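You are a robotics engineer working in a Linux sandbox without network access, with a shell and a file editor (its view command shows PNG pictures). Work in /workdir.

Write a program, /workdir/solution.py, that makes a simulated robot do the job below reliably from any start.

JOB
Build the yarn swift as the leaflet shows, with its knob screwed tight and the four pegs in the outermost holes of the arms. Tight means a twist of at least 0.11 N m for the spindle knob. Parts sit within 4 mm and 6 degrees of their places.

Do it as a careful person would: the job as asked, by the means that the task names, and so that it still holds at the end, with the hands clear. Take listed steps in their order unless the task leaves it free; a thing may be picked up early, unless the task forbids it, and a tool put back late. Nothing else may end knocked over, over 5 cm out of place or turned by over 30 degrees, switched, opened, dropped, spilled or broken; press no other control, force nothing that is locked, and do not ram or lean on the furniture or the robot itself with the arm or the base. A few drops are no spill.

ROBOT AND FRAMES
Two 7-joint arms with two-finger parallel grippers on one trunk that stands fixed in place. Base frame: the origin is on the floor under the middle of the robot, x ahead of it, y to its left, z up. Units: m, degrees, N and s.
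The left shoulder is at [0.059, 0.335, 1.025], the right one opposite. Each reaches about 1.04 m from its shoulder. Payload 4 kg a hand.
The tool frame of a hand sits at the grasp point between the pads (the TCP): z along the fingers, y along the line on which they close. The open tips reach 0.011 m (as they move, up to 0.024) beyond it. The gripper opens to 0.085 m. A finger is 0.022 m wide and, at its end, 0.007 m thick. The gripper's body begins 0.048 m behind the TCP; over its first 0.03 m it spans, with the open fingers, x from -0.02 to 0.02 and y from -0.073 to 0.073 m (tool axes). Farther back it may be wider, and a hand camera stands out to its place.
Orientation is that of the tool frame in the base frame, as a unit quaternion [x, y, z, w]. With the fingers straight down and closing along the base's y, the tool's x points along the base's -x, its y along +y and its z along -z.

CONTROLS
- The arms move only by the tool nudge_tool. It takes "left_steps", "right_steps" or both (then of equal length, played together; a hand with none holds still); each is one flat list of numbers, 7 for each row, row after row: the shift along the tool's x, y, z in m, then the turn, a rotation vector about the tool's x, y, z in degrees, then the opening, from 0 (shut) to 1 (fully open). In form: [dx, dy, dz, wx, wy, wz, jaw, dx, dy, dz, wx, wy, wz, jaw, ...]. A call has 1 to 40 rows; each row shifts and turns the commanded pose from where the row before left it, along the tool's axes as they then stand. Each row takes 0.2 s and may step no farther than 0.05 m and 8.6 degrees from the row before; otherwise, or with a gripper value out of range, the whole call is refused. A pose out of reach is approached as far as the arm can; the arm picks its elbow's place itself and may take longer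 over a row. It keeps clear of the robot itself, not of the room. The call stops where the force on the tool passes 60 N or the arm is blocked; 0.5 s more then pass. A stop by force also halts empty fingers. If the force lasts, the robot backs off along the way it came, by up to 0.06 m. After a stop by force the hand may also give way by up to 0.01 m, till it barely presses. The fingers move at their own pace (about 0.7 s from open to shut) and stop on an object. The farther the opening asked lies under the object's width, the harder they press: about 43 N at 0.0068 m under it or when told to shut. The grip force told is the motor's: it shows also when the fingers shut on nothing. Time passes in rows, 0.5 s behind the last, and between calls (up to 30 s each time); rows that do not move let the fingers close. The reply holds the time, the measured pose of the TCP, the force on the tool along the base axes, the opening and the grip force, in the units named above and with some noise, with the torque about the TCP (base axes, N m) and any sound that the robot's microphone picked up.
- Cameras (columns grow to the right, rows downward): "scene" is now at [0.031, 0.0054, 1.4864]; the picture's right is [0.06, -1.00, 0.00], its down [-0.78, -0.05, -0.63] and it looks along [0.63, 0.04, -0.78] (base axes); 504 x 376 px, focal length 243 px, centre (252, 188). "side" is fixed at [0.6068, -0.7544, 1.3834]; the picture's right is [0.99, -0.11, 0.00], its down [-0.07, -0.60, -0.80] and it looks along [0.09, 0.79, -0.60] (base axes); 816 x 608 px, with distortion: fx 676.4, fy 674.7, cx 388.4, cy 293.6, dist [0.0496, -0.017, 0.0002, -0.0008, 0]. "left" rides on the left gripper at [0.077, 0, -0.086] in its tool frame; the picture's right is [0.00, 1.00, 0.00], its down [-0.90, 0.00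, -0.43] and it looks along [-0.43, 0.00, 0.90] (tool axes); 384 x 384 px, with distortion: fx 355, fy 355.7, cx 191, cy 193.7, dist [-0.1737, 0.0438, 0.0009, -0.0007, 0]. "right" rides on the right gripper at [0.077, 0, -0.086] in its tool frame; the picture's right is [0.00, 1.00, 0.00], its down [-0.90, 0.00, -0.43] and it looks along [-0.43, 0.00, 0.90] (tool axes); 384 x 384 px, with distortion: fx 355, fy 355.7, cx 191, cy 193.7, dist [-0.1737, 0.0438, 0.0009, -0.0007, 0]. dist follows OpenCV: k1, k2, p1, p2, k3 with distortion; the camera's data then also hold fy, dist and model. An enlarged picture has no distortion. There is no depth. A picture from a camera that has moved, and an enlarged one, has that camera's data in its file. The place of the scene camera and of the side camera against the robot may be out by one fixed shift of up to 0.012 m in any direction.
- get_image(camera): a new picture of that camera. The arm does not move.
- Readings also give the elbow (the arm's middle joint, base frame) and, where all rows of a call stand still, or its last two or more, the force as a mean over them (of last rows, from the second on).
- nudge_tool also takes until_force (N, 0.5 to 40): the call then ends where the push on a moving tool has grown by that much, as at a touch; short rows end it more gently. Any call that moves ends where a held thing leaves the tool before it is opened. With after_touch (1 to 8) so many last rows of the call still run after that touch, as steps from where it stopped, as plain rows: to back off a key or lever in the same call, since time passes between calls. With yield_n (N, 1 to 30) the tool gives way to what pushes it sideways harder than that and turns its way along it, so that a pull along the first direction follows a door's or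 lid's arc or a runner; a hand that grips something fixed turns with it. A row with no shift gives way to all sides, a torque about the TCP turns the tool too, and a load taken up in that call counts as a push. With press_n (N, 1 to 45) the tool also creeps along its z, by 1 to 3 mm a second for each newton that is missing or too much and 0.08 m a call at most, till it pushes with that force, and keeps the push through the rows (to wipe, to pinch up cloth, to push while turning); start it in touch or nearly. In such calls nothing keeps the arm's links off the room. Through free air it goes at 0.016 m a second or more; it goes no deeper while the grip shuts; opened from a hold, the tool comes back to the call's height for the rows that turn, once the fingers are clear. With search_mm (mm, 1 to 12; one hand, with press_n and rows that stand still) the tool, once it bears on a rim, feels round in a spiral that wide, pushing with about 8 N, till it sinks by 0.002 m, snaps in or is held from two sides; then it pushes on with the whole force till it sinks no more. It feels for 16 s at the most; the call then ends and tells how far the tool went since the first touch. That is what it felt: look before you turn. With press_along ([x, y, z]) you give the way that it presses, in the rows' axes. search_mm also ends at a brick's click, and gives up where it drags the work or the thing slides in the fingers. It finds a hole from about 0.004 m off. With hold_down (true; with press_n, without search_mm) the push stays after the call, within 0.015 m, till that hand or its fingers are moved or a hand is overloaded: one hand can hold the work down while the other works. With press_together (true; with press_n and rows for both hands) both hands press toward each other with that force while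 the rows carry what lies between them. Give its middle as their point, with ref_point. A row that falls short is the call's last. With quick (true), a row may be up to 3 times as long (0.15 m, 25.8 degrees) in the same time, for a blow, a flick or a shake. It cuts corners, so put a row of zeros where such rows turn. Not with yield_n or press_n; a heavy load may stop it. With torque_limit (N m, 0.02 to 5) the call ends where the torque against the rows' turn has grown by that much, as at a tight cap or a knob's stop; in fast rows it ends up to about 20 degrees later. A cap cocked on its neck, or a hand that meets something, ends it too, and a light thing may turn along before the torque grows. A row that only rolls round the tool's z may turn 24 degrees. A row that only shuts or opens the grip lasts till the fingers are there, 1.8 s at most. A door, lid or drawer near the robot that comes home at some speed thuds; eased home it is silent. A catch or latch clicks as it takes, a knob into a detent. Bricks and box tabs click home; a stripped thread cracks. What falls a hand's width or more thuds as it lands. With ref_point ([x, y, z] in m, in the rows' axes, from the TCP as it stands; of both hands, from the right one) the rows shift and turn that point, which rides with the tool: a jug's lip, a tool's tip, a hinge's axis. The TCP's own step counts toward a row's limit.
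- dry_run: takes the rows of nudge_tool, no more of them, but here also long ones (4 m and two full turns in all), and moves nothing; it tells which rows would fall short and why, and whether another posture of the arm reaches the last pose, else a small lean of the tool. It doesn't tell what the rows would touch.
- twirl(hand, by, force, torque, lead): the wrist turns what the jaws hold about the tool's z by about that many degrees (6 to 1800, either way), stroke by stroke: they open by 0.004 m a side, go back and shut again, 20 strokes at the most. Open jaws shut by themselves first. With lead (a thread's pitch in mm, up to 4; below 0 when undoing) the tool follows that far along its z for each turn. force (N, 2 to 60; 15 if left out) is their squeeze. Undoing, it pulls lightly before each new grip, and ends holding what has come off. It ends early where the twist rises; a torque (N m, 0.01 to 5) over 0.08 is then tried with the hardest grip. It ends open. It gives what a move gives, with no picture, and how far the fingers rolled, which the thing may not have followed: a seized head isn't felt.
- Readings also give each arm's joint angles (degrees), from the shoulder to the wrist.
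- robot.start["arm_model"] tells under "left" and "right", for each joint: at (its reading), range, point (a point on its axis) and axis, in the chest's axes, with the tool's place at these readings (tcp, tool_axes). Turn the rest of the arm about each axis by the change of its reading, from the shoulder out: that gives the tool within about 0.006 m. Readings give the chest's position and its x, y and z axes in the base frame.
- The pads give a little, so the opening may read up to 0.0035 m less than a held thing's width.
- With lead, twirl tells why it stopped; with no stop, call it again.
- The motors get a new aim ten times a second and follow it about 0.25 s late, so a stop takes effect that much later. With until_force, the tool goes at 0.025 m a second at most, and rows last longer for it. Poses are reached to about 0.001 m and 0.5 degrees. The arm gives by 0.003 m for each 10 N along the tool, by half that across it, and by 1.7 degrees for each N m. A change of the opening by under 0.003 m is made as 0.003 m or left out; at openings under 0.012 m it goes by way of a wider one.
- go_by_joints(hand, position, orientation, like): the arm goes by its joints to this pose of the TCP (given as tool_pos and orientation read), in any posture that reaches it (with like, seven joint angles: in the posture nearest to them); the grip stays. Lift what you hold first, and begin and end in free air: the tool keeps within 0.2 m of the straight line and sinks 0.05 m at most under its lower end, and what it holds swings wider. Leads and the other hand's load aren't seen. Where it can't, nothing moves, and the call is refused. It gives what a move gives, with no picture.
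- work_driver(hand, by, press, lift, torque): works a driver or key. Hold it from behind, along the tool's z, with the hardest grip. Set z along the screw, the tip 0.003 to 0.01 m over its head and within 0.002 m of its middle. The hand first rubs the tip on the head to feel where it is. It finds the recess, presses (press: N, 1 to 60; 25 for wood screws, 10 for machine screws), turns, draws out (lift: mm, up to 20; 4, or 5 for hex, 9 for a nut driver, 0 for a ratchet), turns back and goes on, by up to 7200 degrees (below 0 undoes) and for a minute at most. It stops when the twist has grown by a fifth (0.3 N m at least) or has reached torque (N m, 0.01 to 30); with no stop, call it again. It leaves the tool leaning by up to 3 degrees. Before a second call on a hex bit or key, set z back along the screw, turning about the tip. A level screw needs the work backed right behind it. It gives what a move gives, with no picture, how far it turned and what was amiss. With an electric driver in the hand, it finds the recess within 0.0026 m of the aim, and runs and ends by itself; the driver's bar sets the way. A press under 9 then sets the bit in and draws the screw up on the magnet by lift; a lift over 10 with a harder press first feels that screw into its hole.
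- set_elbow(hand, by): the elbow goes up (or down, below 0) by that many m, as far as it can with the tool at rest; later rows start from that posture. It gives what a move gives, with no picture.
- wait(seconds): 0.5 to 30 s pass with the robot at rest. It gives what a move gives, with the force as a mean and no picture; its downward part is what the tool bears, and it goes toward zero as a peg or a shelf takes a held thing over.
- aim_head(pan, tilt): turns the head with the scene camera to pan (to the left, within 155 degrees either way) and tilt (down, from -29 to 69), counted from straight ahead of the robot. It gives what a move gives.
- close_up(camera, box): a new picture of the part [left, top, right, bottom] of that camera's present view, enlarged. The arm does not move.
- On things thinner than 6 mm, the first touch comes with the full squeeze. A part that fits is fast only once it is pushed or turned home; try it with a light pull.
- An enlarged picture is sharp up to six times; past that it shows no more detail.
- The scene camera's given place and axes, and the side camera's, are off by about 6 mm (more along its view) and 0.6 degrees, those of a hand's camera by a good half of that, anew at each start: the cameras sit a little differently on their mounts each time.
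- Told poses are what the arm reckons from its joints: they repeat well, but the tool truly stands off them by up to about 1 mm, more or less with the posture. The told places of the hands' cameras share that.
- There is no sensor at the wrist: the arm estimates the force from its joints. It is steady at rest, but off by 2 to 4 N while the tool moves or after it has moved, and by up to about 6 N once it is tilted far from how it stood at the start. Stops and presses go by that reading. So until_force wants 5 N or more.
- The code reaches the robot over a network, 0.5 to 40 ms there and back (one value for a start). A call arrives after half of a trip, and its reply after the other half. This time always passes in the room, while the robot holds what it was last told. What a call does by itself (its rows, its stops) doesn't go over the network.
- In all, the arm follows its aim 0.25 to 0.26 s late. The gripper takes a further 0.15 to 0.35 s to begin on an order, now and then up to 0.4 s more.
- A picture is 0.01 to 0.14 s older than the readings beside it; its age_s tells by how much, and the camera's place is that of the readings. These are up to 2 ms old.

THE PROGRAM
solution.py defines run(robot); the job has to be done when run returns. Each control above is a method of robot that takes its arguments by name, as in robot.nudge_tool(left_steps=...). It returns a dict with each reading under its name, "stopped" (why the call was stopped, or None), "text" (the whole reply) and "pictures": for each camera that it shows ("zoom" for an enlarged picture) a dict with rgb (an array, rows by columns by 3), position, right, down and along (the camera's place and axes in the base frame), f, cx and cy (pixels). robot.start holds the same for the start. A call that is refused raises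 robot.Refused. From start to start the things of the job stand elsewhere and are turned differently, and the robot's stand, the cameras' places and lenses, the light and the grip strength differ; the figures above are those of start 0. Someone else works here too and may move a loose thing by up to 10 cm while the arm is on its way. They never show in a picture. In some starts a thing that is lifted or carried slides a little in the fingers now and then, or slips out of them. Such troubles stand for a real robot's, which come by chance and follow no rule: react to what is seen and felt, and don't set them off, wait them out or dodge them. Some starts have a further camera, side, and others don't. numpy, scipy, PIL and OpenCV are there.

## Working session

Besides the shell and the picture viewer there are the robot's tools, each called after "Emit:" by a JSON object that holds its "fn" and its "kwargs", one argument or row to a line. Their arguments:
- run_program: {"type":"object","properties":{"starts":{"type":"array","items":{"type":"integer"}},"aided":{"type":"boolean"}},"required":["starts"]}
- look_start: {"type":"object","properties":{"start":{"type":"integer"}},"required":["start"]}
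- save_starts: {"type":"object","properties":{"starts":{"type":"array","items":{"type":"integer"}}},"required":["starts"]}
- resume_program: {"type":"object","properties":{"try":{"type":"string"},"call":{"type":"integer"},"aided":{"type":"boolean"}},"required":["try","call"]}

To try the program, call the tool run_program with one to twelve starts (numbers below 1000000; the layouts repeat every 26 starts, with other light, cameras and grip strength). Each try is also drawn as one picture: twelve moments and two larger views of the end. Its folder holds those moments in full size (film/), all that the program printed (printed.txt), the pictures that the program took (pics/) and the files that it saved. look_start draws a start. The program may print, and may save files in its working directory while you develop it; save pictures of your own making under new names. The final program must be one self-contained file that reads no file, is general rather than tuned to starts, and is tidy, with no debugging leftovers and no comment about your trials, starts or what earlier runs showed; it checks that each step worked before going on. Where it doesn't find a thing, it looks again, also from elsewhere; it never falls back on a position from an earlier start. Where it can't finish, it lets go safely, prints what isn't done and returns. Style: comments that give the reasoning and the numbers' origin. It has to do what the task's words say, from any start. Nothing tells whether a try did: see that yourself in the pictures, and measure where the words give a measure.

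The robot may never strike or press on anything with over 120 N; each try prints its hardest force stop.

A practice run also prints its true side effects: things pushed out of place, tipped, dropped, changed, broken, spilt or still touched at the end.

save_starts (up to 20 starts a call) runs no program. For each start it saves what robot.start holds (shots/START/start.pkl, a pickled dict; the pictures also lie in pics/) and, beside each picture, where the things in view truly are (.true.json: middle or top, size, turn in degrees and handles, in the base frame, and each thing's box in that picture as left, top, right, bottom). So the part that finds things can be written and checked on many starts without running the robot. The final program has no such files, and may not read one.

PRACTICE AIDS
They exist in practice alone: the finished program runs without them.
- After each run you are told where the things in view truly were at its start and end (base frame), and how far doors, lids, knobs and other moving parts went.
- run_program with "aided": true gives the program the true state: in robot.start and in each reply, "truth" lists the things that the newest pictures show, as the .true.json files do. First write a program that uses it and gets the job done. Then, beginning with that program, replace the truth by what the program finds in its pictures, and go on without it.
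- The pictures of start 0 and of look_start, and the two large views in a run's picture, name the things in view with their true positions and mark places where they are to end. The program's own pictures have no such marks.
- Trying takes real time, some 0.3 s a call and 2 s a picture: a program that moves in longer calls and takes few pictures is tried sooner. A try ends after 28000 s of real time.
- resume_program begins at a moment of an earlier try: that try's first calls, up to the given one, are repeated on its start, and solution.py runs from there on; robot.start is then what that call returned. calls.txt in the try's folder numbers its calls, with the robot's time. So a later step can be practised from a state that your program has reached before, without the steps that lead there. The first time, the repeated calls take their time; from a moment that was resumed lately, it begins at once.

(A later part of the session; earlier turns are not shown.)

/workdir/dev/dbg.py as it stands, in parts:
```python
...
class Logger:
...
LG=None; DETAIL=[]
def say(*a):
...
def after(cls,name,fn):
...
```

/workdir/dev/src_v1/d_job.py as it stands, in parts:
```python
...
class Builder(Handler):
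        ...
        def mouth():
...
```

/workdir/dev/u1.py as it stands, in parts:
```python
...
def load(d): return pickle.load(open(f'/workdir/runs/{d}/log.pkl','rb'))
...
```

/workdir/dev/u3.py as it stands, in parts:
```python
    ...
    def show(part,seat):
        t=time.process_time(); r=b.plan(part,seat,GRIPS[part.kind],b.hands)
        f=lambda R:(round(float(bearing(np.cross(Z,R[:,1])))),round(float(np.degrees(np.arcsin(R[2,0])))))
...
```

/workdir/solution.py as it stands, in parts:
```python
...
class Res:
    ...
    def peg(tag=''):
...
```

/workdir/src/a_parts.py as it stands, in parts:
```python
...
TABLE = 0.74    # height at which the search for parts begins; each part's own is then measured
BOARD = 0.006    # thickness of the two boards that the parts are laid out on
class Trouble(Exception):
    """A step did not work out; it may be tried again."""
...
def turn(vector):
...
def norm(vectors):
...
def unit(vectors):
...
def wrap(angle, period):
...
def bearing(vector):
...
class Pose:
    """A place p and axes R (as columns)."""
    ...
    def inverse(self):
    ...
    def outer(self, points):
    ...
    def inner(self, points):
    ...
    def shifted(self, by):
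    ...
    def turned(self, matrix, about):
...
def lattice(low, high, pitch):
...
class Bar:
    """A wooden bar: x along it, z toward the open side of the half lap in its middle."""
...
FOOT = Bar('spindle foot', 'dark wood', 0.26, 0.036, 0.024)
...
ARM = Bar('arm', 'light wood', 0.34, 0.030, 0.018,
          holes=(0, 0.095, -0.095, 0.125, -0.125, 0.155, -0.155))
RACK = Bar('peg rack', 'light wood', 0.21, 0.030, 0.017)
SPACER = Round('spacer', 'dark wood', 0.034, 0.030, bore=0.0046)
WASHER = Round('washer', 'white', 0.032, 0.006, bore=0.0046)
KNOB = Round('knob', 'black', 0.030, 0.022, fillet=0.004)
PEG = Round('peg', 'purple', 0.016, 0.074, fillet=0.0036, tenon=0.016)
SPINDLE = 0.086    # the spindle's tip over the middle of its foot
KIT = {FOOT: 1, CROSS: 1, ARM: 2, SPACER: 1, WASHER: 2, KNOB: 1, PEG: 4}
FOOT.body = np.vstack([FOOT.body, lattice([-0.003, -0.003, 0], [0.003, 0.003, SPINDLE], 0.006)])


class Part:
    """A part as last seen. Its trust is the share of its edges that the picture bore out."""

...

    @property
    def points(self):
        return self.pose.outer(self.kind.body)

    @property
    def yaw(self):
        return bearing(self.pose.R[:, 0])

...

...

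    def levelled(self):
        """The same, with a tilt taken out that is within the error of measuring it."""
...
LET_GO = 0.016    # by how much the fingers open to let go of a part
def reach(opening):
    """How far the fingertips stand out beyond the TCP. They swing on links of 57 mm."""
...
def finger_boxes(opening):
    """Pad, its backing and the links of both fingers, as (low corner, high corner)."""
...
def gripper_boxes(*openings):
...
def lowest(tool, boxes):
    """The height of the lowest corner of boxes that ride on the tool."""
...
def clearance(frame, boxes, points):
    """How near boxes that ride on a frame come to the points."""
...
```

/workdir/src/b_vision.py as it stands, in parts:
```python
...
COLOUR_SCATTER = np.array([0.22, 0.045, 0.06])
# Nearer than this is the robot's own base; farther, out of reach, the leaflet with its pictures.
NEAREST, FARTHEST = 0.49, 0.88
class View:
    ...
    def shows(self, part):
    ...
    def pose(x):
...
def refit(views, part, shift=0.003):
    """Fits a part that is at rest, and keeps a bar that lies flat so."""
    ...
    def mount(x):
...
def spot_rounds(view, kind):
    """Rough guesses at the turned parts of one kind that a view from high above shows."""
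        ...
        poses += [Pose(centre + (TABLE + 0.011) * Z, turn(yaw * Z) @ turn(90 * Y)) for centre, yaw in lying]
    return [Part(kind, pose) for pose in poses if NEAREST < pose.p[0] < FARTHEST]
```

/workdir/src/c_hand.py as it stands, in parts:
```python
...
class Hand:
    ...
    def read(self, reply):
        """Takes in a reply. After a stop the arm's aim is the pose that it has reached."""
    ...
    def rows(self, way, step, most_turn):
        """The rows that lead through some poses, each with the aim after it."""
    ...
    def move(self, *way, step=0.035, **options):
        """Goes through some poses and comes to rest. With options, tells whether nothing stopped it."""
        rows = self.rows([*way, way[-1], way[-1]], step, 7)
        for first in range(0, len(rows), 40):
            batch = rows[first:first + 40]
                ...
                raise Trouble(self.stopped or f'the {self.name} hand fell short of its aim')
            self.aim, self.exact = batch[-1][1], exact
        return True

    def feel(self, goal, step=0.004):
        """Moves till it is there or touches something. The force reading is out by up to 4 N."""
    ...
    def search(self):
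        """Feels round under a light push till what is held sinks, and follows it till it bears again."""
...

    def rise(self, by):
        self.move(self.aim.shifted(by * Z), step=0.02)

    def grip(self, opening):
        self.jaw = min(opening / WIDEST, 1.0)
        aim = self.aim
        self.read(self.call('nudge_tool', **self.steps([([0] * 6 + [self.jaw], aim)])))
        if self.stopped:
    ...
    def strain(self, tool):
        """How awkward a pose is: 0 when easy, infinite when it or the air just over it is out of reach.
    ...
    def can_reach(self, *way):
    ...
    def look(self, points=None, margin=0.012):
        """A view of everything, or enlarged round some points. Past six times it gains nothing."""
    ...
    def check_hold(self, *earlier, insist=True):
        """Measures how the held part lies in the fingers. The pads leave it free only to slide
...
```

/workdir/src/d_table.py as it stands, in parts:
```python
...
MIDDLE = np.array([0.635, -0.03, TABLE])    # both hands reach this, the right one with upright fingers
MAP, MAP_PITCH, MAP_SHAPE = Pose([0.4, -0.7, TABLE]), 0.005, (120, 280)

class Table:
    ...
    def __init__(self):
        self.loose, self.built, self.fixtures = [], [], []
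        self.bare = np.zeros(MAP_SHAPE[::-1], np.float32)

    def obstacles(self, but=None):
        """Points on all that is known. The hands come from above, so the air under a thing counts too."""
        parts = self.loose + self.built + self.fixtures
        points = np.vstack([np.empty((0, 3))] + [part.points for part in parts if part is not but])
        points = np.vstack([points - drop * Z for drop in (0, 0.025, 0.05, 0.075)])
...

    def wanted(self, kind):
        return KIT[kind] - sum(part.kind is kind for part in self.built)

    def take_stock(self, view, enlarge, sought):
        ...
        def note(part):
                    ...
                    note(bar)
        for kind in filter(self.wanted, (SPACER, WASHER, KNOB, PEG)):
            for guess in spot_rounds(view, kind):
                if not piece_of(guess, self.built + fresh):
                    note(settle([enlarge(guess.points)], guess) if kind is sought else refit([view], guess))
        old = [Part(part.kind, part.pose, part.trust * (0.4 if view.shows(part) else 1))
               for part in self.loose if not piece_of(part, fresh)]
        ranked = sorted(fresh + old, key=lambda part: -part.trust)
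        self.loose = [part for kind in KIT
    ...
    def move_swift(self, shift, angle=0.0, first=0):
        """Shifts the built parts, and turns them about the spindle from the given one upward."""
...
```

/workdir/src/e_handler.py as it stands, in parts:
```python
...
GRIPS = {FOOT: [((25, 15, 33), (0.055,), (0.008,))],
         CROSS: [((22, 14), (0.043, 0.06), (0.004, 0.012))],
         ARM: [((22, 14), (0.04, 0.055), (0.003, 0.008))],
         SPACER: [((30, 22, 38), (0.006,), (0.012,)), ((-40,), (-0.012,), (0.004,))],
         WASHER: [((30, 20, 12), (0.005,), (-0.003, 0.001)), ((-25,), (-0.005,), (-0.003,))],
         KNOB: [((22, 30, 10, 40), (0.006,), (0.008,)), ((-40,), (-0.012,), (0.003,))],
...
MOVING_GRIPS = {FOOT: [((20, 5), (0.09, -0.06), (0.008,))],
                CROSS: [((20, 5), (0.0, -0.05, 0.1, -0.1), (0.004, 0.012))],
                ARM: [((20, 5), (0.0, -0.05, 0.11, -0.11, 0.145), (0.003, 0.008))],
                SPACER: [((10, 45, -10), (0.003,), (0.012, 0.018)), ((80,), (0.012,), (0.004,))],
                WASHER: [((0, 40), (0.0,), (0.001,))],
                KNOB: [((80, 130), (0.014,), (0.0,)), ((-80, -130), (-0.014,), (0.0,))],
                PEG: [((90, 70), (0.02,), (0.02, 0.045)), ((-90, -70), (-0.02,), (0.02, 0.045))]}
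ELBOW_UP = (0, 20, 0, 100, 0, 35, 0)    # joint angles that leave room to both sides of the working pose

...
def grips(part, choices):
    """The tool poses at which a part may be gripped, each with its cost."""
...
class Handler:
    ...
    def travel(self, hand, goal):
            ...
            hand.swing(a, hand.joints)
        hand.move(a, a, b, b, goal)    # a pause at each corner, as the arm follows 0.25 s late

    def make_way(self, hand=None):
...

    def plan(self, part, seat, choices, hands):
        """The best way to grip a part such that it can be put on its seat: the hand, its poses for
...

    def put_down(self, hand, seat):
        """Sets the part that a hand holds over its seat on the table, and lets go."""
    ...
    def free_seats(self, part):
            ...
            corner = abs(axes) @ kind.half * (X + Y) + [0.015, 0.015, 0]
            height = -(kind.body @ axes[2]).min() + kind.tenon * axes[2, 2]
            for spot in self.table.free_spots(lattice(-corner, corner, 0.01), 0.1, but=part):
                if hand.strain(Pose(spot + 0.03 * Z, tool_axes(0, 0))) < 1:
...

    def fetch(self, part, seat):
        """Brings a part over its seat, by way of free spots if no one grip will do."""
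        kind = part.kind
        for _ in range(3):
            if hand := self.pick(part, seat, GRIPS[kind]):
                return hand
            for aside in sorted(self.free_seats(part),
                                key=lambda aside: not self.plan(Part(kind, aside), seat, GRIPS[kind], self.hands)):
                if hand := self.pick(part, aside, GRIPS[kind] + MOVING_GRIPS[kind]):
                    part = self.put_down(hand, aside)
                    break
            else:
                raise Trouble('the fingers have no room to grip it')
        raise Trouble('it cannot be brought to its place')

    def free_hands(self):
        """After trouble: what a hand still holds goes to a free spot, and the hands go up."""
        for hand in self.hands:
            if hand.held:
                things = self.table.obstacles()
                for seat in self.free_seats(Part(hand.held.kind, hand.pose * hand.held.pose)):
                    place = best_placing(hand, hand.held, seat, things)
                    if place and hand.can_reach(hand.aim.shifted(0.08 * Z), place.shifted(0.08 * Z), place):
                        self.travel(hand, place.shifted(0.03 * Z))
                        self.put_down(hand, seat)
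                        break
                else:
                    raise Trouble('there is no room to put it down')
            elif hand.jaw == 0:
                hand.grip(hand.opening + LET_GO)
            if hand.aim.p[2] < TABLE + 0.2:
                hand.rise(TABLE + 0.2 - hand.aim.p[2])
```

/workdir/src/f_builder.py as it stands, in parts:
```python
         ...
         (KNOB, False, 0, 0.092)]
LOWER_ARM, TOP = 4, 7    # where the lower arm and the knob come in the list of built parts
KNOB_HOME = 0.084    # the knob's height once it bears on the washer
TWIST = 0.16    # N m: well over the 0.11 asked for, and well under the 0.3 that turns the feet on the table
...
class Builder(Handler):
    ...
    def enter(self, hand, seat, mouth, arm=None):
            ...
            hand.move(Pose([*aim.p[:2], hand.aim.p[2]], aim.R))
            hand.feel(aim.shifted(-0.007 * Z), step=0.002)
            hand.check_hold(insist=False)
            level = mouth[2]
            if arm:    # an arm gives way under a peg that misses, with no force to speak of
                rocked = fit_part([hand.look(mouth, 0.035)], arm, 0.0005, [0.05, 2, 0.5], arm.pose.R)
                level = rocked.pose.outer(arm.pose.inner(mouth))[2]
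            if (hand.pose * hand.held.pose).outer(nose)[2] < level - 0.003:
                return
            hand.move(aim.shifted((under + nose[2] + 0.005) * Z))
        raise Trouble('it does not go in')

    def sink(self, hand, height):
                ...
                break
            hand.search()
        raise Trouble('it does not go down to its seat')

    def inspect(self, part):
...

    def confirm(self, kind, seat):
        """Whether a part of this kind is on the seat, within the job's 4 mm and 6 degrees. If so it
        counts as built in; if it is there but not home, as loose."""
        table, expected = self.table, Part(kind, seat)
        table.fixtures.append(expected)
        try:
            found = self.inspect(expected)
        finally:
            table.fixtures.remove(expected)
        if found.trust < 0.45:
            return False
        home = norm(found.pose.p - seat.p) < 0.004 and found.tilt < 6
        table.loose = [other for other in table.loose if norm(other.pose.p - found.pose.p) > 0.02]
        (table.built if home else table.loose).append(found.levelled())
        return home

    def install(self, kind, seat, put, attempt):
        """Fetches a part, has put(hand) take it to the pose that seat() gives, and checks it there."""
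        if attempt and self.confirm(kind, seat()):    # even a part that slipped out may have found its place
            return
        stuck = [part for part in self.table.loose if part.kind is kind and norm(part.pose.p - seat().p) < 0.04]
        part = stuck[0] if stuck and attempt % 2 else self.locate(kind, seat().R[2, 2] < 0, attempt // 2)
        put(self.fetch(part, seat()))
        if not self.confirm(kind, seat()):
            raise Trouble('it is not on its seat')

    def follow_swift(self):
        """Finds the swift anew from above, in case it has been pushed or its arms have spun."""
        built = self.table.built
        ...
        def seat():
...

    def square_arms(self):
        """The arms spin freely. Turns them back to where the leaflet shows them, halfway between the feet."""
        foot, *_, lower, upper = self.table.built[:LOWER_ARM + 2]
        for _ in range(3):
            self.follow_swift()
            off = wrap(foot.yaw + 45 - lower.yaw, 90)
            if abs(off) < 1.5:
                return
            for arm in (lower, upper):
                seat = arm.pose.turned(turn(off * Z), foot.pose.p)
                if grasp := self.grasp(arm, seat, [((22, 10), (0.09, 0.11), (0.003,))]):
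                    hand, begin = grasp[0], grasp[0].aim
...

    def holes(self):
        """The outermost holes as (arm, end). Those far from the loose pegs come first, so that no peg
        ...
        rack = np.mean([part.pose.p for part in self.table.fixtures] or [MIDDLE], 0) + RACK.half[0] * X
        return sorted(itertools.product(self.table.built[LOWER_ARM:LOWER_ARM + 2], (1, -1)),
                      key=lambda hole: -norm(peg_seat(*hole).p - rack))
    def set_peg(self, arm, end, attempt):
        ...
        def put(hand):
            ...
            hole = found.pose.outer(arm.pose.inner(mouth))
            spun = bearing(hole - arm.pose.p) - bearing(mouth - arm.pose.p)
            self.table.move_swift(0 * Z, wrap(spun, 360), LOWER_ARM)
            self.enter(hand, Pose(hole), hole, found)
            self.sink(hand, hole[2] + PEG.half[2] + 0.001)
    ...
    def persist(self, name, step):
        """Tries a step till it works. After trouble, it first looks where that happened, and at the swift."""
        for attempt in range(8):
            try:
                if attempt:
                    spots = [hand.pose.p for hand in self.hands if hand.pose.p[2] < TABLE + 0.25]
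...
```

Emit:
{"fn": "resume_program", "kwargs": {
  "try": "021_start13",
  "call": 459,
  "aided": true
}}

```text
start 13: the program ran to its end; ended at 850 s after 42 calls; force stops 0; side effects: none; picture: runs/023_start13/film.png
truly, at the start (base frame, m): spindle foot middle [0.698, -0.164, 0.789], turned 172.0 degrees; cross foot middle [0.713, 0.178, 0.758], turned 172.0 degrees; spindle spacer middle [0.536, -0.341, 0.755], turned 61.0 degrees; nylon washer middle [0.735, -0.385, 0.757], turned -90.0 degrees; nylon washer middle [0.795, -0.385, 0.757], turned -90.0 degrees; swift arm middle [0.686, 0.25, 0.755], turned 0.0 degrees; swift arm middle [0.687, 0.316, 0.755], turned 0.0 degrees; yarn peg middle [0.615, -0.305, 0.792], turned -90.0 degrees; yarn peg middle [0.672, -0.305, 0.792], turned -90.0 degrees; yarn peg middle [0.729, -0.305, 0.792], turned -90.0 degrees; yarn peg middle [0.786, -0.305, 0.792], turned -90.0 degrees; spindle knob middle [0.667, -0.346, 0.757], turned -92.0 degrees; peg board middle [0.7, -0.345, 0.751], turned -90.0 degrees; arm board middle [0.686, 0.25, 0.743], turned -90.0 degrees
truly, at the end (base frame, m): spindle foot middle [0.64, -0.027, 0.789], turned -91.0 degrees; cross foot middle [0.64, -0.027, 0.752], turned 178.0 degrees; spindle spacer middle [0.64, -0.027, 0.779], turned 59.0 degrees; nylon washer middle [0.64, -0.027, 0.821], turned -97.0 degrees; swift arm middle [0.64, -0.027, 0.809], turned -45.0 degrees; swift arm middle [0.64, -0.026, 0.809], turned 45.0 degrees; yarn peg middle [0.529, 0.083, 0.848], turned -90.0 degrees; yarn peg middle [0.584, -0.214, 0.748], turned -113.0 degrees; yarn peg middle [0.729, -0.305, 0.792], turned -90.0 degrees; yarn peg middle [0.786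, -0.305, 0.792], turned -90.0 degrees; spindle knob middle [0.64, -0.027, 0.836], turned -164.0 degrees; peg board middle [0.7, -0.345, 0.751], turned -90.0 degrees; arm board middle [0.686, 0.25, 0.743], turned -90.0 degrees
   before [0.567, -0.247, 0.748] 66.0 [ 0.5697 -0.2501  0.8994] [-0.4, 0.1, 0.1]
   down [0.566, -0.247, 0.748] 66.0 [ 0.5621 -0.2451  0.7791] [0.4, 1.4, 2.1]
   moved [0.569, -0.249, 0.748] 66.0 [ 0.5708 -0.2488  0.7791] [-0.9, 1.3, 2.3]
   moved [0.569, -0.249, 0.748] 66.0 [ 0.5797 -0.2528  0.7791] [-0.7, 1.4, 2.8]
   lifted [0.569, -0.249, 0.748] 66.0 [ 0.5796 -0.253   0.7858] [0.6, 0.6, -1.1]

   before [0.569, -0.249, 0.748] 66.0 [ 0.5797 -0.2532  0.8161] [0.5, -0.1, -0.3]
   down [0.569, -0.249, 0.748] 66.0 [ 0.5743 -0.2509  0.7788] [-1.7, 1.6, 5.6]
   moved [0.569, -0.249, 0.748] 66.0 [ 0.5666 -0.2481  0.7788] [2.4, 0.3, 3.2]
   moved [0.569, -0.249, 0.748] 66.0 [ 0.558  -0.2436  0.779 ] [1.4, -0.8, 4.2]
   lifted [0.569, -0.249, 0.748] 66.0 [ 0.5564 -0.2427  0.784 ] [0.1, 0.3, -1.4]

   before [0.569, -0.249, 0.748] 66.0 [ 0.5558 -0.2431  0.8143] [0.4, 0.3, 0.1]
   down [0.569, -0.249, 0.748] 66.0 [ 0.561  -0.2673  0.7761] [0.6, 0.5, 0.2]
   moved [0.576, -0.233, 0.748] 67.0 [ 0.5687 -0.2491  0.7757] [0.6, 0.2, 0.3]
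   moved [0.584, -0.214, 0.748] -113.0 [ 0.5771 -0.2313  0.7756] [1.1, -0.3, 0.0]
   lifted [0.584, -0.214, 0.748] -113.0 [ 0.577  -0.2311  0.7841] [1.0, 0.8, -0.6]

    [0.584, -0.214, 0.748] -113.0 [ 0.5765 -0.2313  0.8141] [1.0, 0.6, -0.9]
```

```bash
cd /workdir && ls runs/021_start18/film | head -20; python3 - <<'EOF'
import cv2,glob,numpy as np
ims=[]
for s in (0,3,7,12):
    f=sorted(glob.glob(f'shots/{s}/**/*side*.png',recursive=True))
    if not f: f=sorted(glob.glob(f'shots/{s}/**/*scene*.png',recursive=True))
    ims.append(cv2.resize(cv2.imread(f[0]),(612,456)))
f=sorted(glob.glob('runs/021_start18/film/*'))
ims[3]=cv2.resize(cv2.imread(f[-1]),(612,456))
cv2.imwrite('pics/m.png',np.vstack([np.hstack(ims[:2]),np.hstack(ims[2:])]))
EOF
```

```text
00_0s.png
01_41s.png
02_81s.png
03_123s.png
04_187s.png
05_265s.png
06_374s.png
07_576s.png
08_865s.png
09_1014s.png
10_1184s.png
11_1359s.png
```

View /workdir/pics/m.png

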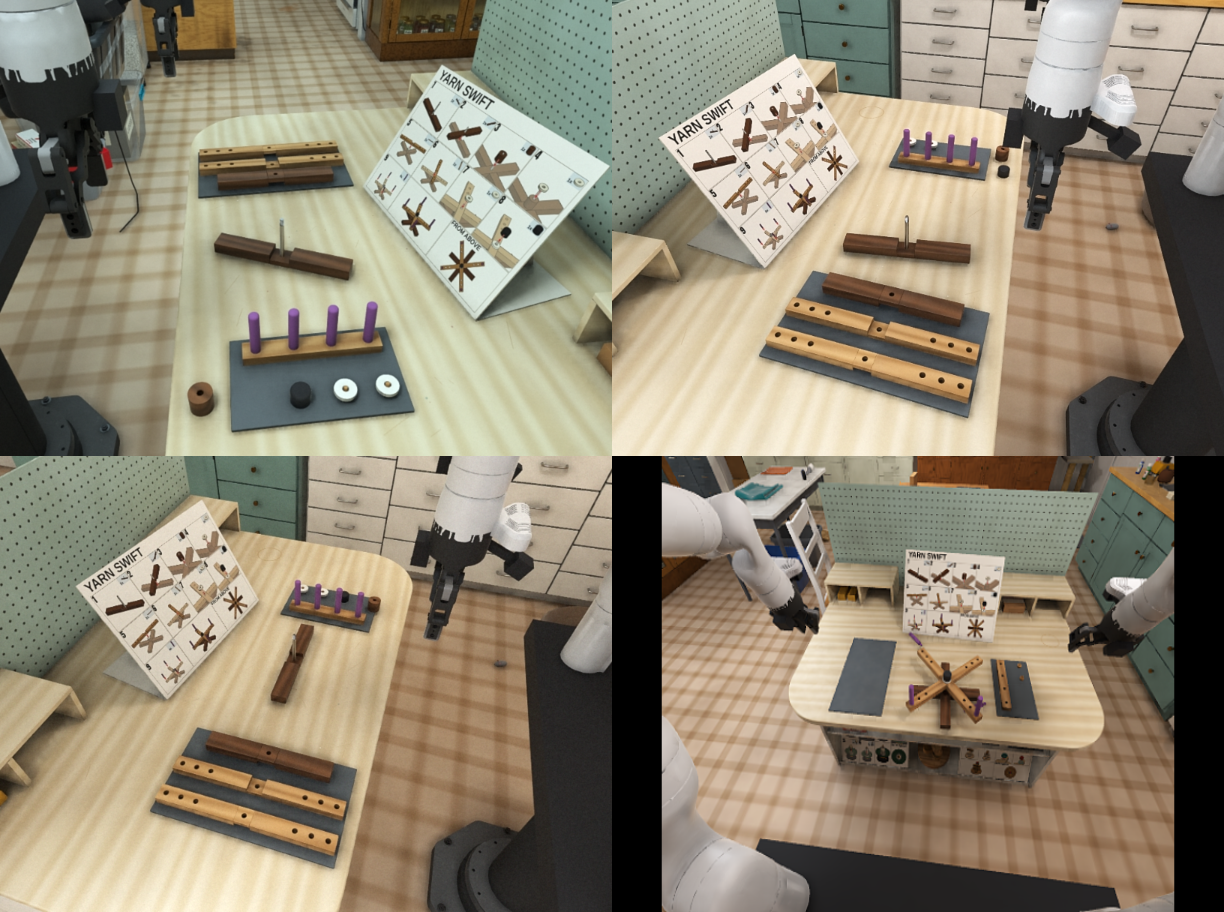

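```bash
cd /workdir && cp -r src dev/src_v2 && python3 - <<'EOF'
import re
def sub(f,a,b):
    s=open(f).read(); assert s.count(a)==1,(f,a,s.count(a)); open(f,'w').write(s.replace(a,b))
A,B,C,D,E,F=['src/'+n for n in ('a_parts.py','b_vision.py','c_hand.py','d_table.py','e_handler.py','f_builder.py')]
# the tenon belongs to the peg's body
sub(A,"""FOOT.body = np.vstack([FOOT.body, lattice([-0.003, -0.003, 0], [0.003, 0.003, SPINDLE], 0.006)])
""","""FOOT.body = np.vstack([FOOT.body, lattice([-0.003, -0.003, 0], [0.003, 0.003, SPINDLE], 0.006)])
PEG.body = np.vstack([PEG.body, lattice([-0.003, -0.003, -0.053], [0.003, 0.003, -0.041], 0.006)])
""")
sub(A,"""RACK = Bar('peg rack', 'light wood', 0.21, 0.030, 0.017)
""","""RACK = Bar('peg rack', 'light wood', 0.21, 0.030, 0.017)
UNSEEN = Bar('whatever a fingertip has met', None, 0.022, 0.007, 0.002)
""")
sub(B,"""    return [Part(kind, pose) for pose in poses if NEAREST < pose.p[0] < FARTHEST]""",
"""    return [Part(kind, pose) for pose in poses
            if NEAREST < pose.p[0] and (pose.p[0] < FARTHEST or kind is PEG)]""")
sub(B,"""# Nearer than this is the robot's own base; farther, out of reach, the leaflet with its pictures.""",
"""# Nearer than this is the robot's own base; farther, the leaflet, whose pictures pass for any part but a peg.""")
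sub(C,"""            self.aim, self.exact = batch[-1][1], exact
""","""            self.aim = batch[-1][1]
            self.exact = exact and norm(self.aim.p - begin) < 0.1    # 0.3 degrees of doubt make 0.5 mm
""")
sub(C,"""        rows = self.rows([*way, way[-1], way[-1]], step, 7)
""","""        rows, begin = self.rows([*way, way[-1], way[-1]], step, 7), self.aim.p
""")
sub(C,"""    def rise(self, by):
        self.move(self.aim.shifted(by * Z), step=0.02)
""","""    def rise(self, by):
        self.move(self.aim.shifted(by * Z), step=0.02)

    def back_out(self):
        \"\"\"Lifts a part off the swift slowly: an arm that rocks back with a jerk throws its pegs out.\"\"\"
        self.move(self.aim.shifted(0.02 * Z), step=0.002)
""")
sub(D,"""        self.loose, self.built, self.fixtures = [], [], []
""","""        self.loose, self.built, self.fixtures, self.felt = [], [], [], []
""")
sub(D,"""self.loose + self.built + self.fixtures
""","""self.loose + self.built + self.fixtures + self.felt
""")
sub(D,"""        for kind in filter(self.wanted, (SPACER, WASHER, KNOB, PEG)):
            for guess in spot_rounds(view, kind):
""","""        for kind in filter(self.wanted, (SPACER, WASHER, KNOB, PEG)):
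            # Most likely a part is where it was; seen aslant, a standing peg could pass for a lying one.
            for part in self.loose:
                if part.kind is kind and view.shows(part) and refit([view], part, 0.001).trust > 0.7:
                    note(refit([enlarge(part.points) if kind is sought else view], part))
            for guess in spot_rounds(view, kind):
""")
sub(E,"""        hand.move(a, a, b, b, goal)    # a pause at each corner, as the arm follows 0.25 s late
""","""        # A pause at each corner, as the arm follows 0.25 s late. Parts are carried at 0.1 m/s.
        hand.move(a, a, b, b, goal, step=0.02 if hand.held else 0.035)
""")
s=open(E).read()
i,j=s.index("    def plan(self"),s.index("    def put_down(self")
s=s[:i]+'''    def plan(self, part, seat, choices, hands, things):
        """The best way to grip a part among other things such that it can be put on its seat: the hand,
        its poses for taking and for placing the part, and its opening."""
        kind = part.kind
        here, there = (things[norm(things - pose.p) < 0.3] for pose in (part.pose, seat))
        floor = min(part.points[:, 2].min(), TABLE + BOARD)
        options = []
        for (cost, tool), hand in itertools.product(grips(part, choices), hands):
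            if hand.strain(tool) == np.inf or lowest(tool, gripper_boxes(kind.width)) < floor + 0.0005:
                continue
            rooms = {spare: clearance(tool, gripper_boxes(kind.width, kind.width + spare), here)
                     for spare in (0.02, 0.013, 0.007)}
            if max(rooms.values()) < 0.001:
                continue
            if place := best_placing(hand, Part(kind, tool.inverse() * part.pose), seat, there):
                cost += hand.strain(tool) + hand.strain(place)
                options += [(cost + 3 * max(1 - room / 0.008, 0) + 0.6 * narrow, hand, tool, place, spare)
                            for narrow, (spare, room) in enumerate(rooms.items()) if room > 0.001]
        for _, hand, tool, place, spare in sorted(options, key=lambda option: option[0])[:30]:
            if hand.can_reach(tool.shifted(0.08 * Z), tool, tool.shifted(0.08 * Z),
                              place.shifted(0.04 * Z), place):
                return hand, tool, place, kind.width + spare
        return None

    def descend(self, hand, tool):
        """Lowers the empty fingers to a pose. What they meet counts as in the way from then on; if that
        is at the very end, as on the edge of a board, they may still get at the part."""
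        if hand.feel(tool):
            return
        self.table.felt += [Part(UNSEEN, hand.pose * Pose([0, s * (hand.opening + UNSEEN.width) / 2,
                                                           reach(hand.opening)])) for s in (1, -1)]
        if hand.pose.p[2] - tool.p[2] > BOARD:
            raise Trouble('the fingers met something on their way down')
        hand.rise(0.001)

    def grasp(self, part, seat, choices):
        """Closes a hand on a part. Returns the hand, the part as last seen and the hand's pose at the
        seat, or None if no grip fits.

        Someone may move the part while the hand is on its way. So it is looked at from the side, from
        just above, and once more between the open fingers, and has to be found in the same place.
        """
        def look_again(*earlier):
            view = hand.look(part.points)
            found = refit([view, *earlier], part, [0.003, 0.003, 0.005]) if earlier else part
            again = fit_part([view], found, [0.002, 0.002, 0.0005], 0.5)
            if again.trust < 0.5 or norm(again.pose.p - found.pose.p) > 0.003:
                raise Trouble('it is no longer where it was')
            return found.levelled()

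        def above(by):
            """Straight over the grip, with the fingertips that far over the part."""
            return tool.shifted((part.points[:, 2].max() + by - lowest(tool, finger_boxes(0.03))) * Z)

        things = self.table.obstacles(but=part)
        if not (plan := self.plan(part, seat, choices, self.hands, things)):
            return None
        hand, tool, *_ = plan
        self.make_way(hand)
        side = unit(tool.R[:, 1] * (X + Y))
        self.travel(hand, above(0.04).shifted(0.04 * side * np.sign((hand.shoulder - tool.p) @ side)))
        first = hand.look(part.points)
        self.travel(hand, above(0.02))
        part = look_again(first)
        if not (plan := self.plan(part, seat, choices, [hand], things)):
            return None
        _, tool, place, opening = plan
        hand.grip(opening)
        self.travel(hand, above(0.02))
        self.descend(hand, tool)
        look_again()
        hand.grip(0)
        if abs(hand.opening - part.kind.width) > 0.003:
            raise Trouble('the fingers did not close on it')
        return hand, part, place

    def pick(self, part, seat, choices):
        """Takes a loose part and carries it over its seat. Returns the hand, or None if no grip fits."""
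        if not (grasp := self.grasp(part, seat, choices)):
            return None
        self.table.loose.remove(part)
        hand, part, place = grasp
        held = hand.pose.inverse() * part.pose
        hand.held = Part(part.kind, held.shifted(-held.p[1] * Y))    # the pads have centred it
        if norm(part.pose.p - seat.p) < STUCK:
            hand.back_out()
        hand.rise(0.04)
        hand.check_hold()
        self.travel(hand, place.shifted(0.03 * Z))
        return hand

'''+s[j:]
open(E,'w').write(s)
sub(E,"""ELBOW_UP = ""","""STUCK = 0.04    # a part as near as this to its seat has got stuck on its way there
ELBOW_UP = """)
sub(E,"""            height = -(kind.body @ axes[2]).min() + kind.tenon * axes[2, 2]
""","""            height = -(kind.body @ axes[2]).min()
""")
s=open(E).read()
i,j=s.index("    def fetch(self"),s.index("    def free_hands(self")
s=s[:i]+'''    def fetch(self, part, seat):
        """Brings a part over its seat, by way of free spots if no one grip will do."""
        def unfit(aside):
            return not self.plan(Part(kind, aside), seat, GRIPS[kind], self.hands, self.table.obstacles(part))

        kind = part.kind
        for _ in range(3):
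            if hand := self.pick(part, seat, GRIPS[kind]):
                return hand
            for aside in sorted(self.free_seats(part), key=unfit):
                if hand := self.pick(part, aside, GRIPS[kind] + MOVING_GRIPS[kind]):
                    part = self.put_down(hand, aside)
                    break
            else:
                self.make_room(part)
                raise Trouble('the fingers had no room to grip it')
        raise Trouble('it cannot be brought to its place')

    def turn_arms(self, angle):
        """Turns the swift's arms, which spin freely, by leading one of them round. The one that points
        most toward the robot keeps the wrist in the middle of its range."""
        centre = self.table.built[0].pose.p
        for arm in sorted(self.table.arms, key=lambda arm: abs(wrap(arm.yaw + angle / 2, 180))):
            if grasp := self.grasp(arm, arm.pose, STEERING_GRIPS):
                hand, found, _ = grasp
                begin, hub = hand.aim, centre + (found.pose.p - centre) * (X + Y)
                self.table.move_swift(hub - centre, angle, LOWER_ARM)
                hand.move(*[begin.turned(turn(share * Z), hub)
                            for share in np.linspace(0, angle, int(abs(angle) / 2) + 2)])
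                hand.grip(ARM.width + LET_GO)
                hand.rise(0.05)
                return
        raise Trouble('the fingers have no room to turn the arms')

    def make_room(self, part):
        """Turns the swift's arms away from over a part."""
        if arms := self.table.arms:
            way, gap = part.pose.p - arms[0].pose.p, 180 / len(arms)
            angle = wrap(bearing(way) + gap / 2 - arms[0].yaw, gap)
            if norm(way[:2]) < ARM.half[0] + 0.08 and abs(angle) > 8:
                self.turn_arms(angle)

'''+s[j:]
open(E,'w').write(s)
sub(E,"""STUCK = ""","""# Grips for turning a built-in arm, between the knob and the outermost peg.
STEERING_GRIPS = [((10, 22, 0), (0.08, -0.08, 0.095, -0.095), (0.003,))]
STUCK = """)
sub(D,"""    def wanted(self, kind):
""","""    @property
    def arms(self):
        return [part for part in self.built if part.kind is ARM]

    def wanted(self, kind):
""")
sub(D,"""MAP, MAP_PITCH""","""LOWER_ARM, TOP = 4, 7    # where the lower arm and the knob come in the list of built parts
MAP, MAP_PITCH""")
sub(F,"""LOWER_ARM, TOP = 4, 7    # where the lower arm and the knob come in the list of built parts
""","")
sub(F,"""            hand.feel(aim.shifted(-0.007 * Z), step=0.002)
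            hand.check_hold(insist=False)
            level = mouth[2]
            if arm:    # an arm gives way under a peg that misses, with no force to speak of
                rocked = fit_part([hand.look(mouth, 0.035)], arm, 0.0005, [0.05, 2, 0.5], arm.pose.R)
                level = rocked.pose.outer(arm.pose.inner(mouth))[2]
            if (hand.pose * hand.held.pose).outer(nose)[2] < level - 0.003:
                return
            hand.move(aim.shifted((under + nose[2] + 0.005) * Z))
""","""            hand.feel(aim.shifted(-(0.011 if arm else 0.007) * Z), step=0.002)
            hand.check_hold(insist=False)
            level = mouth[2] - 0.003
            if arm:    # under a peg that misses, an arm rocks by up to 4 degrees with no force to speak of
                rocked = fit_part([hand.look(mouth, 0.035)], arm, 0.0005, [0.05, 4, 0.5], arm.pose.R)
                level = rocked.pose.outer(arm.pose.inner(mouth))[2] - 0.0055
            if (hand.pose * hand.held.pose).outer(nose)[2] < level:
                return
            hand.back_out()
""")
sub(F,"""            hand.search()
        raise Trouble""","""            hand.search()
        hand.back_out()
        raise Trouble""")
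s=open(F).read()
i,j=s.index("    def confirm(self"),s.index("    def install(self")
s=s[:i]+'''    def confirm(self, kind, seat):
        """Whether a part of this kind is on the seat. If it is there but not home, it counts as loose.

        A part that is level and at its height has to be on the spindle or in its hole, which fix its
        place to a millimetre. If it is seen up to 10 mm aside, it is the swift that has slid or spun.
        """
        table, expected = self.table, Part(kind, seat)
        table.fixtures.append(expected)
        try:
            found = self.inspect(expected)
        finally:
            table.fixtures.remove(expected)
        if found.trust < 0.45:
            return False
        table.loose = [other for other in table.loose if norm(other.pose.p - found.pose.p) > 0.02]
        off = found.pose.p - seat.p
        if norm(off[:2]) > 0.01 or abs(off[2]) > 0.004 or found.tilt > 6:
            table.loose.append(found.levelled())
            return False
        table.built.append(expected)
        if kind is PEG:
            table.spin_arms(seat.p, found.pose.p)
        else:
            angle = wrap(found.yaw - expected.yaw, 180) if isinstance(kind, Bar) else 0
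            table.move_swift(off * (X + Y), angle, LOWER_ARM if kind is ARM else 0)
        return True

'''+s[j:]
open(F,'w').write(s)
sub(F,"""norm(part.pose.p - seat().p) < 0.04]""","""norm(part.pose.p - seat().p) < STUCK]""")
sub(F,"""            spun = bearing(hole - arm.pose.p) - bearing(mouth - arm.pose.p)
            self.table.move_swift(0 * Z, wrap(spun, 360), LOWER_ARM)
""","""            self.table.spin_arms(mouth, hole)
""")
open(D,'a').write('''
    def spin_arms(self, expected, found):
        """Takes note that the arms have spun, from where a point on them was expected and found."""
        hub = self.built[0].pose.p
        self.move_swift(0 * Z, wrap(bearing(found - hub) - bearing(expected - hub), 360), LOWER_ARM)
''')
s=open(F).read()
i,j=s.index("    def square_arms(self"),s.index("    def holes(self")
s=s[:i]+'''    def square_arms(self):
        """Turns the arms back to where the leaflet shows them, halfway between the feet."""
        for _ in range(4):
            self.follow_swift()
            off = wrap(self.table.built[0].yaw + 45 - self.table.arms[0].yaw, 90)
            if abs(off) < 1.5:
                return
            self.turn_arms(off)
        raise Trouble('the arms are not halfway between the feet')

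'''+s[j:]
open(F,'w').write(s)
sub(F,"""itertools.product(self.table.built[LOWER_ARM:LOWER_ARM + 2], (1, -1))""","""itertools.product(self.table.arms, (1, -1))""")
sub(F,"""        for attempt in range(8):
            try:
""","""        self.table.felt = []
        for attempt in range(12):
            try:
""")
EOF
cat >> dev/dbg.py <<'EOF'
# snapshots of the state at each step, for resuming
_KINDS={k.name:k for k in (*KIT,RACK,UNSEEN)}; STATES=[]; RESUME=None
def _freeze(b):
    f=lambda ps:[(p.kind.name,p.pose.p,p.pose.R,p.trust) for p in ps]
    return dict(lists={n:f(getattr(b.table,n)) for n in('loose','built','fixtures')},bare=b.table.bare.copy(),hands=[(h.mount.p,h.mount.R,h.white,h.jaw) for h in b.hands])
_persist=Builder.persist; _count=[0]
def persist(b,name,step):
    k=_count[0]; _count[0]+=1
    if RESUME:
        run_,first=RESUME
        if k==0:
            st=_pk.load(open(f'/workdir/runs/{run_}/states.pkl','rb'))[first][2]; b._st=st
            for h,(p,R,w,j) in zip(b.hands,st['hands']): h.mount,h.white,h.jaw=Pose(p,R),w,j
            for n,ps in st['lists'].items(): setattr(b.table,n,[Part(_KINDS[k_],Pose(p,R),t) for k_,p,R,t in ps])
            b.table.bare=st['bare']
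        if k<first: return None
    c=len(LG.log)-1
    while LG.log[c][0] in('close_up','dry_run'): c-=1
    STATES.append((name,c,_freeze(b))); say('>>>> step',k,name,'resume at',c)
    if LG.robot is not None: _pk.dump(STATES,open('states.pkl','wb'))
    return _persist(b,name,step)
Builder.persist=persist
_Linit=Logger.__init__
def _init(s,robot,old=None,upto=0):
    _Linit(s,robot,old,upto)
    if RESUME and not old:
        st=dict(_pk.load(open(f'/workdir/runs/{RESUME[0]}/log.pkl','rb'))[0][2]); st.update({k:v for k,v in robot.start.items() if k!='pictures'})
        s.start=s.last=st; s.log=[('start',{},st)]
Logger.__init__=_init
after(Builder,'turn_arms',lambda r,b,a:say('  turned arms',round(a,1)))
_fp=fit_part
def fit_part(views,part,shift,tilt,*a,**k):
    r=_fp(views,part,shift,tilt,*a,**k)
    if part.kind is ARM and np.ndim(tilt) and list(tilt)==[0.05,4,0.5]: say('  rocked %.1f q %.2f'%(np.degrees(np.arcsin(r.pose.R[2,0])),r.trust))
    return r
EOF
dev/build.sh dev/dbg.py && python3 -c "import ast;ast.parse(open('solution.py').read())" && sed -i 's/GRIPS\[part.kind\],b.hands)/GRIPS[part.kind],b.hands,T.obstacles(part))/' dev/u3.py && cd dev && python3 u3.py 021_start6 | cut -c1-900
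```

```text
17 2.9s 23 2.1s 30 1.4s 34 1.1s [('spindle foot', [693.0, -2.0, 753.0], 0), ('cross foot', [699.0, 279.0, 749.0], 0), ('arm', [703.0, 341.0, 760.0], 0), ('arm', [708.0, 406.0, 760.0], 0), ('spacer', [535.0, -202.0, 755.0], 0), ('washer', [730.0, -282.0, 760.0], 0), ('washer', [789.0, -282.0, 761.0], 0), ('knob', [606.0, -257.0, 754.0], 0), ('peg', [668.0, -199.0, 796.0], 0), ('peg', [725.0, -200.0, 797.0], 0), ('peg', [783.0, -201.0, 799.0], 0), ('peg', [610.0, -199.0, 797.0], 0)]
spindle foot ('left', (-55, 25), (-90, 25), 0.055999999999999994) 0.0s | cross foot ('left', (-5, 14), (0, 14), 0.055999999999999994) 0.0s | spacer ('left', (0, 30), (0, 30), 0.054000000000000006) 0.5s | washer ('right', (15, 30), (0, 30), 0.052000000000000005) 0.6s | arm ('left', (-5, 22), (-45, 22), 0.05) 0.0s | arm ('left', (-5, 22), (45, 22), 0.05) 0.0s | washer ('right', (15, 30), (0, 30), 0.052000000000000005) 0.4s | knob ('right', (30, 22), (0, 22), 0.05) 0.6s | peg ('right', (0, 22), (0, 22), 0.036000000000000004) 0.5s | peg ('left', (-15, 34), (0, 34), 0.036000000000000004) 0.4s | peg ('right', (0, 22), (0, 22), 0.036000000000000004) 0.3s | peg ('right', (0, 22), (0, 22), 0.036000000000000004) 0.2s | Traceback (most recent call last):
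  File "<stdin>", line 210, in <module>
  File "<stdin>", line 3, in sub
AssertionError: ('src/d_table.py', 'MAP, MAP_PITCH', 2)
```

```bash
cd /workdir && cat > dev/ed.py <<'EOF'
def sub(f,a,b):
    s=open(f).read(); assert s.count(a)==1,(f,a,s.count(a)); open(f,'w').write(s.replace(a,b))
def span(f,a,b,new):
    s=open(f).read(); assert s.count(a)==1,(f,a,s.count(a)); i=s.index(a); j=s.index(b,i+1) if b else len(s); open(f,'w').write(s[:i]+new+s[j:])
A,B,C,D,E,F=['/workdir/src/'+n for n in ('a_parts.py','b_vision.py','c_hand.py','d_table.py','e_handler.py','f_builder.py')]
EOF
PYTHONPATH=dev python3 - <<'EOF'
from ed import *
sub(D,"""MAP, MAP_PITCH, MAP_SHAPE = ""","""LOWER_ARM, TOP = 4, 7    # where the lower arm and the knob come in the list of built parts
MAP, MAP_PITCH, MAP_SHAPE = """)
sub(F,"""LOWER_ARM, TOP = 4, 7    # where the lower arm and the knob come in the list of built parts
""","")
sub(F,"""            hand.feel(aim.shifted(-0.007 * Z), step=0.002)
            hand.check_hold(insist=False)
            level = mouth[2]
            if arm:    # an arm gives way under a peg that misses, with no force to speak of
                rocked = fit_part([hand.look(mouth, 0.035)], arm, 0.0005, [0.05, 2, 0.5], arm.pose.R)
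                level = rocked.pose.outer(arm.pose.inner(mouth))[2]
            if (hand.pose * hand.held.pose).outer(nose)[2] < level - 0.003:
                return
            hand.move(aim.shifted((under + nose[2] + 0.005) * Z))
""","""            hand.feel(aim.shifted(-(0.011 if arm else 0.007) * Z), step=0.002)
            hand.check_hold(insist=False)
            level = mouth[2] - 0.003
            if arm:    # under a peg that misses, an arm rocks by up to 4 degrees with no force to speak of
                rocked = fit_part([hand.look(mouth, 0.035)], arm, 0.0005, [0.05, 4, 0.5], arm.pose.R)
                level = rocked.pose.outer(arm.pose.inner(mouth))[2] - 0.0055
            if (hand.pose * hand.held.pose).outer(nose)[2] < level:
                return
            hand.back_out()
""")
sub(F,"""            hand.search()
        raise Trouble""","""            hand.search()
        hand.back_out()
        raise Trouble""")
span(F,"    def confirm(self","    def install(self",'''    def confirm(self, kind, seat):
        """Whether a part of this kind is on the seat. If it is there but not home, it counts as loose.

        A part that is level and at its height has to be on the spindle or in its hole, which fix its
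        place to a millimetre. If it is seen up to 10 mm aside, it is the swift that has slid or spun.
        """
        table, expected = self.table, Part(kind, seat)
        table.fixtures.append(expected)
        try:
            found = self.inspect(expected)
        finally:
            table.fixtures.remove(expected)
        if found.trust < 0.45:
            return False
        table.loose = [other for other in table.loose if norm(other.pose.p - found.pose.p) > 0.02]
        off = found.pose.p - seat.p
        if norm(off[:2]) > 0.01 or abs(off[2]) > 0.004 or found.tilt > 6:
            table.loose.append(found.levelled())
            return False
        table.built.append(expected)
        if kind is PEG:
            table.spin_arms(seat.p, found.pose.p)
        else:
            angle = wrap(found.yaw - expected.yaw, 180) if isinstance(kind, Bar) else 0
            table.move_swift(off * (X + Y), angle, LOWER_ARM if kind is ARM else 0)
        return True

''')
sub(F,"""norm(part.pose.p - seat().p) < 0.04]""","""norm(part.pose.p - seat().p) < STUCK]""")
sub(F,"""            spun = bearing(hole - arm.pose.p) - bearing(mouth - arm.pose.p)
            self.table.move_swift(0 * Z, wrap(spun, 360), LOWER_ARM)
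""","""            self.table.spin_arms(mouth, hole)
""")
open(D,'a').write('''
    def spin_arms(self, expected, found):
        """Takes note that the arms have spun, from where a point on them was expected and found."""
        hub = self.built[0].pose.p
        self.move_swift(0 * Z, wrap(bearing(found - hub) - bearing(expected - hub), 360), LOWER_ARM)
''')
span(F,"    def square_arms(self","    def holes(self",'''    def square_arms(self):
        """Turns the arms back to where the leaflet shows them, halfway between the feet."""
        for _ in range(4):
            self.follow_swift()
            off = wrap(self.table.built[0].yaw + 45 - self.table.arms[0].yaw, 90)
            if abs(off) < 1.5:
                return
            self.turn_arms(off)
        raise Trouble('the arms are not halfway between the feet')

''')
sub(F,"""itertools.product(self.table.built[LOWER_ARM:LOWER_ARM + 2], (1, -1))""","""itertools.product(self.table.arms, (1, -1))""")
sub(F,"""        for attempt in range(8):
            try:
""","""        self.table.felt = []
        for attempt in range(12):
            try:
""")
EOF
dev/build.sh dev/dbg.py && python3 -c "import ast;ast.parse(open('solution.py').read())"; grep -n "def enter" -A8 src/f_builder.py | head -12
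```

```text
37:    def enter(self, hand, seat, mouth, arm=None):
38-        """Lowers the held part onto the spindle's tip, or into an arm's hole, at the point mouth. The
39-        hand can only stand on the millimetre grid: where the part catches, it tries the next point."""
40-        kind = hand.held.kind
41-        under = kind.half[2] + kind.tenon
42-        nose = 0 * Z if seat.R[2, 2] < 0 else -under * Z    # under a notch, the hole starts halfway
43-        for attempt in range(6):
44-            over = Pose(mouth + (under + 0.005) * Z, seat.R)
45-            if isinstance(kind, Bar):
```

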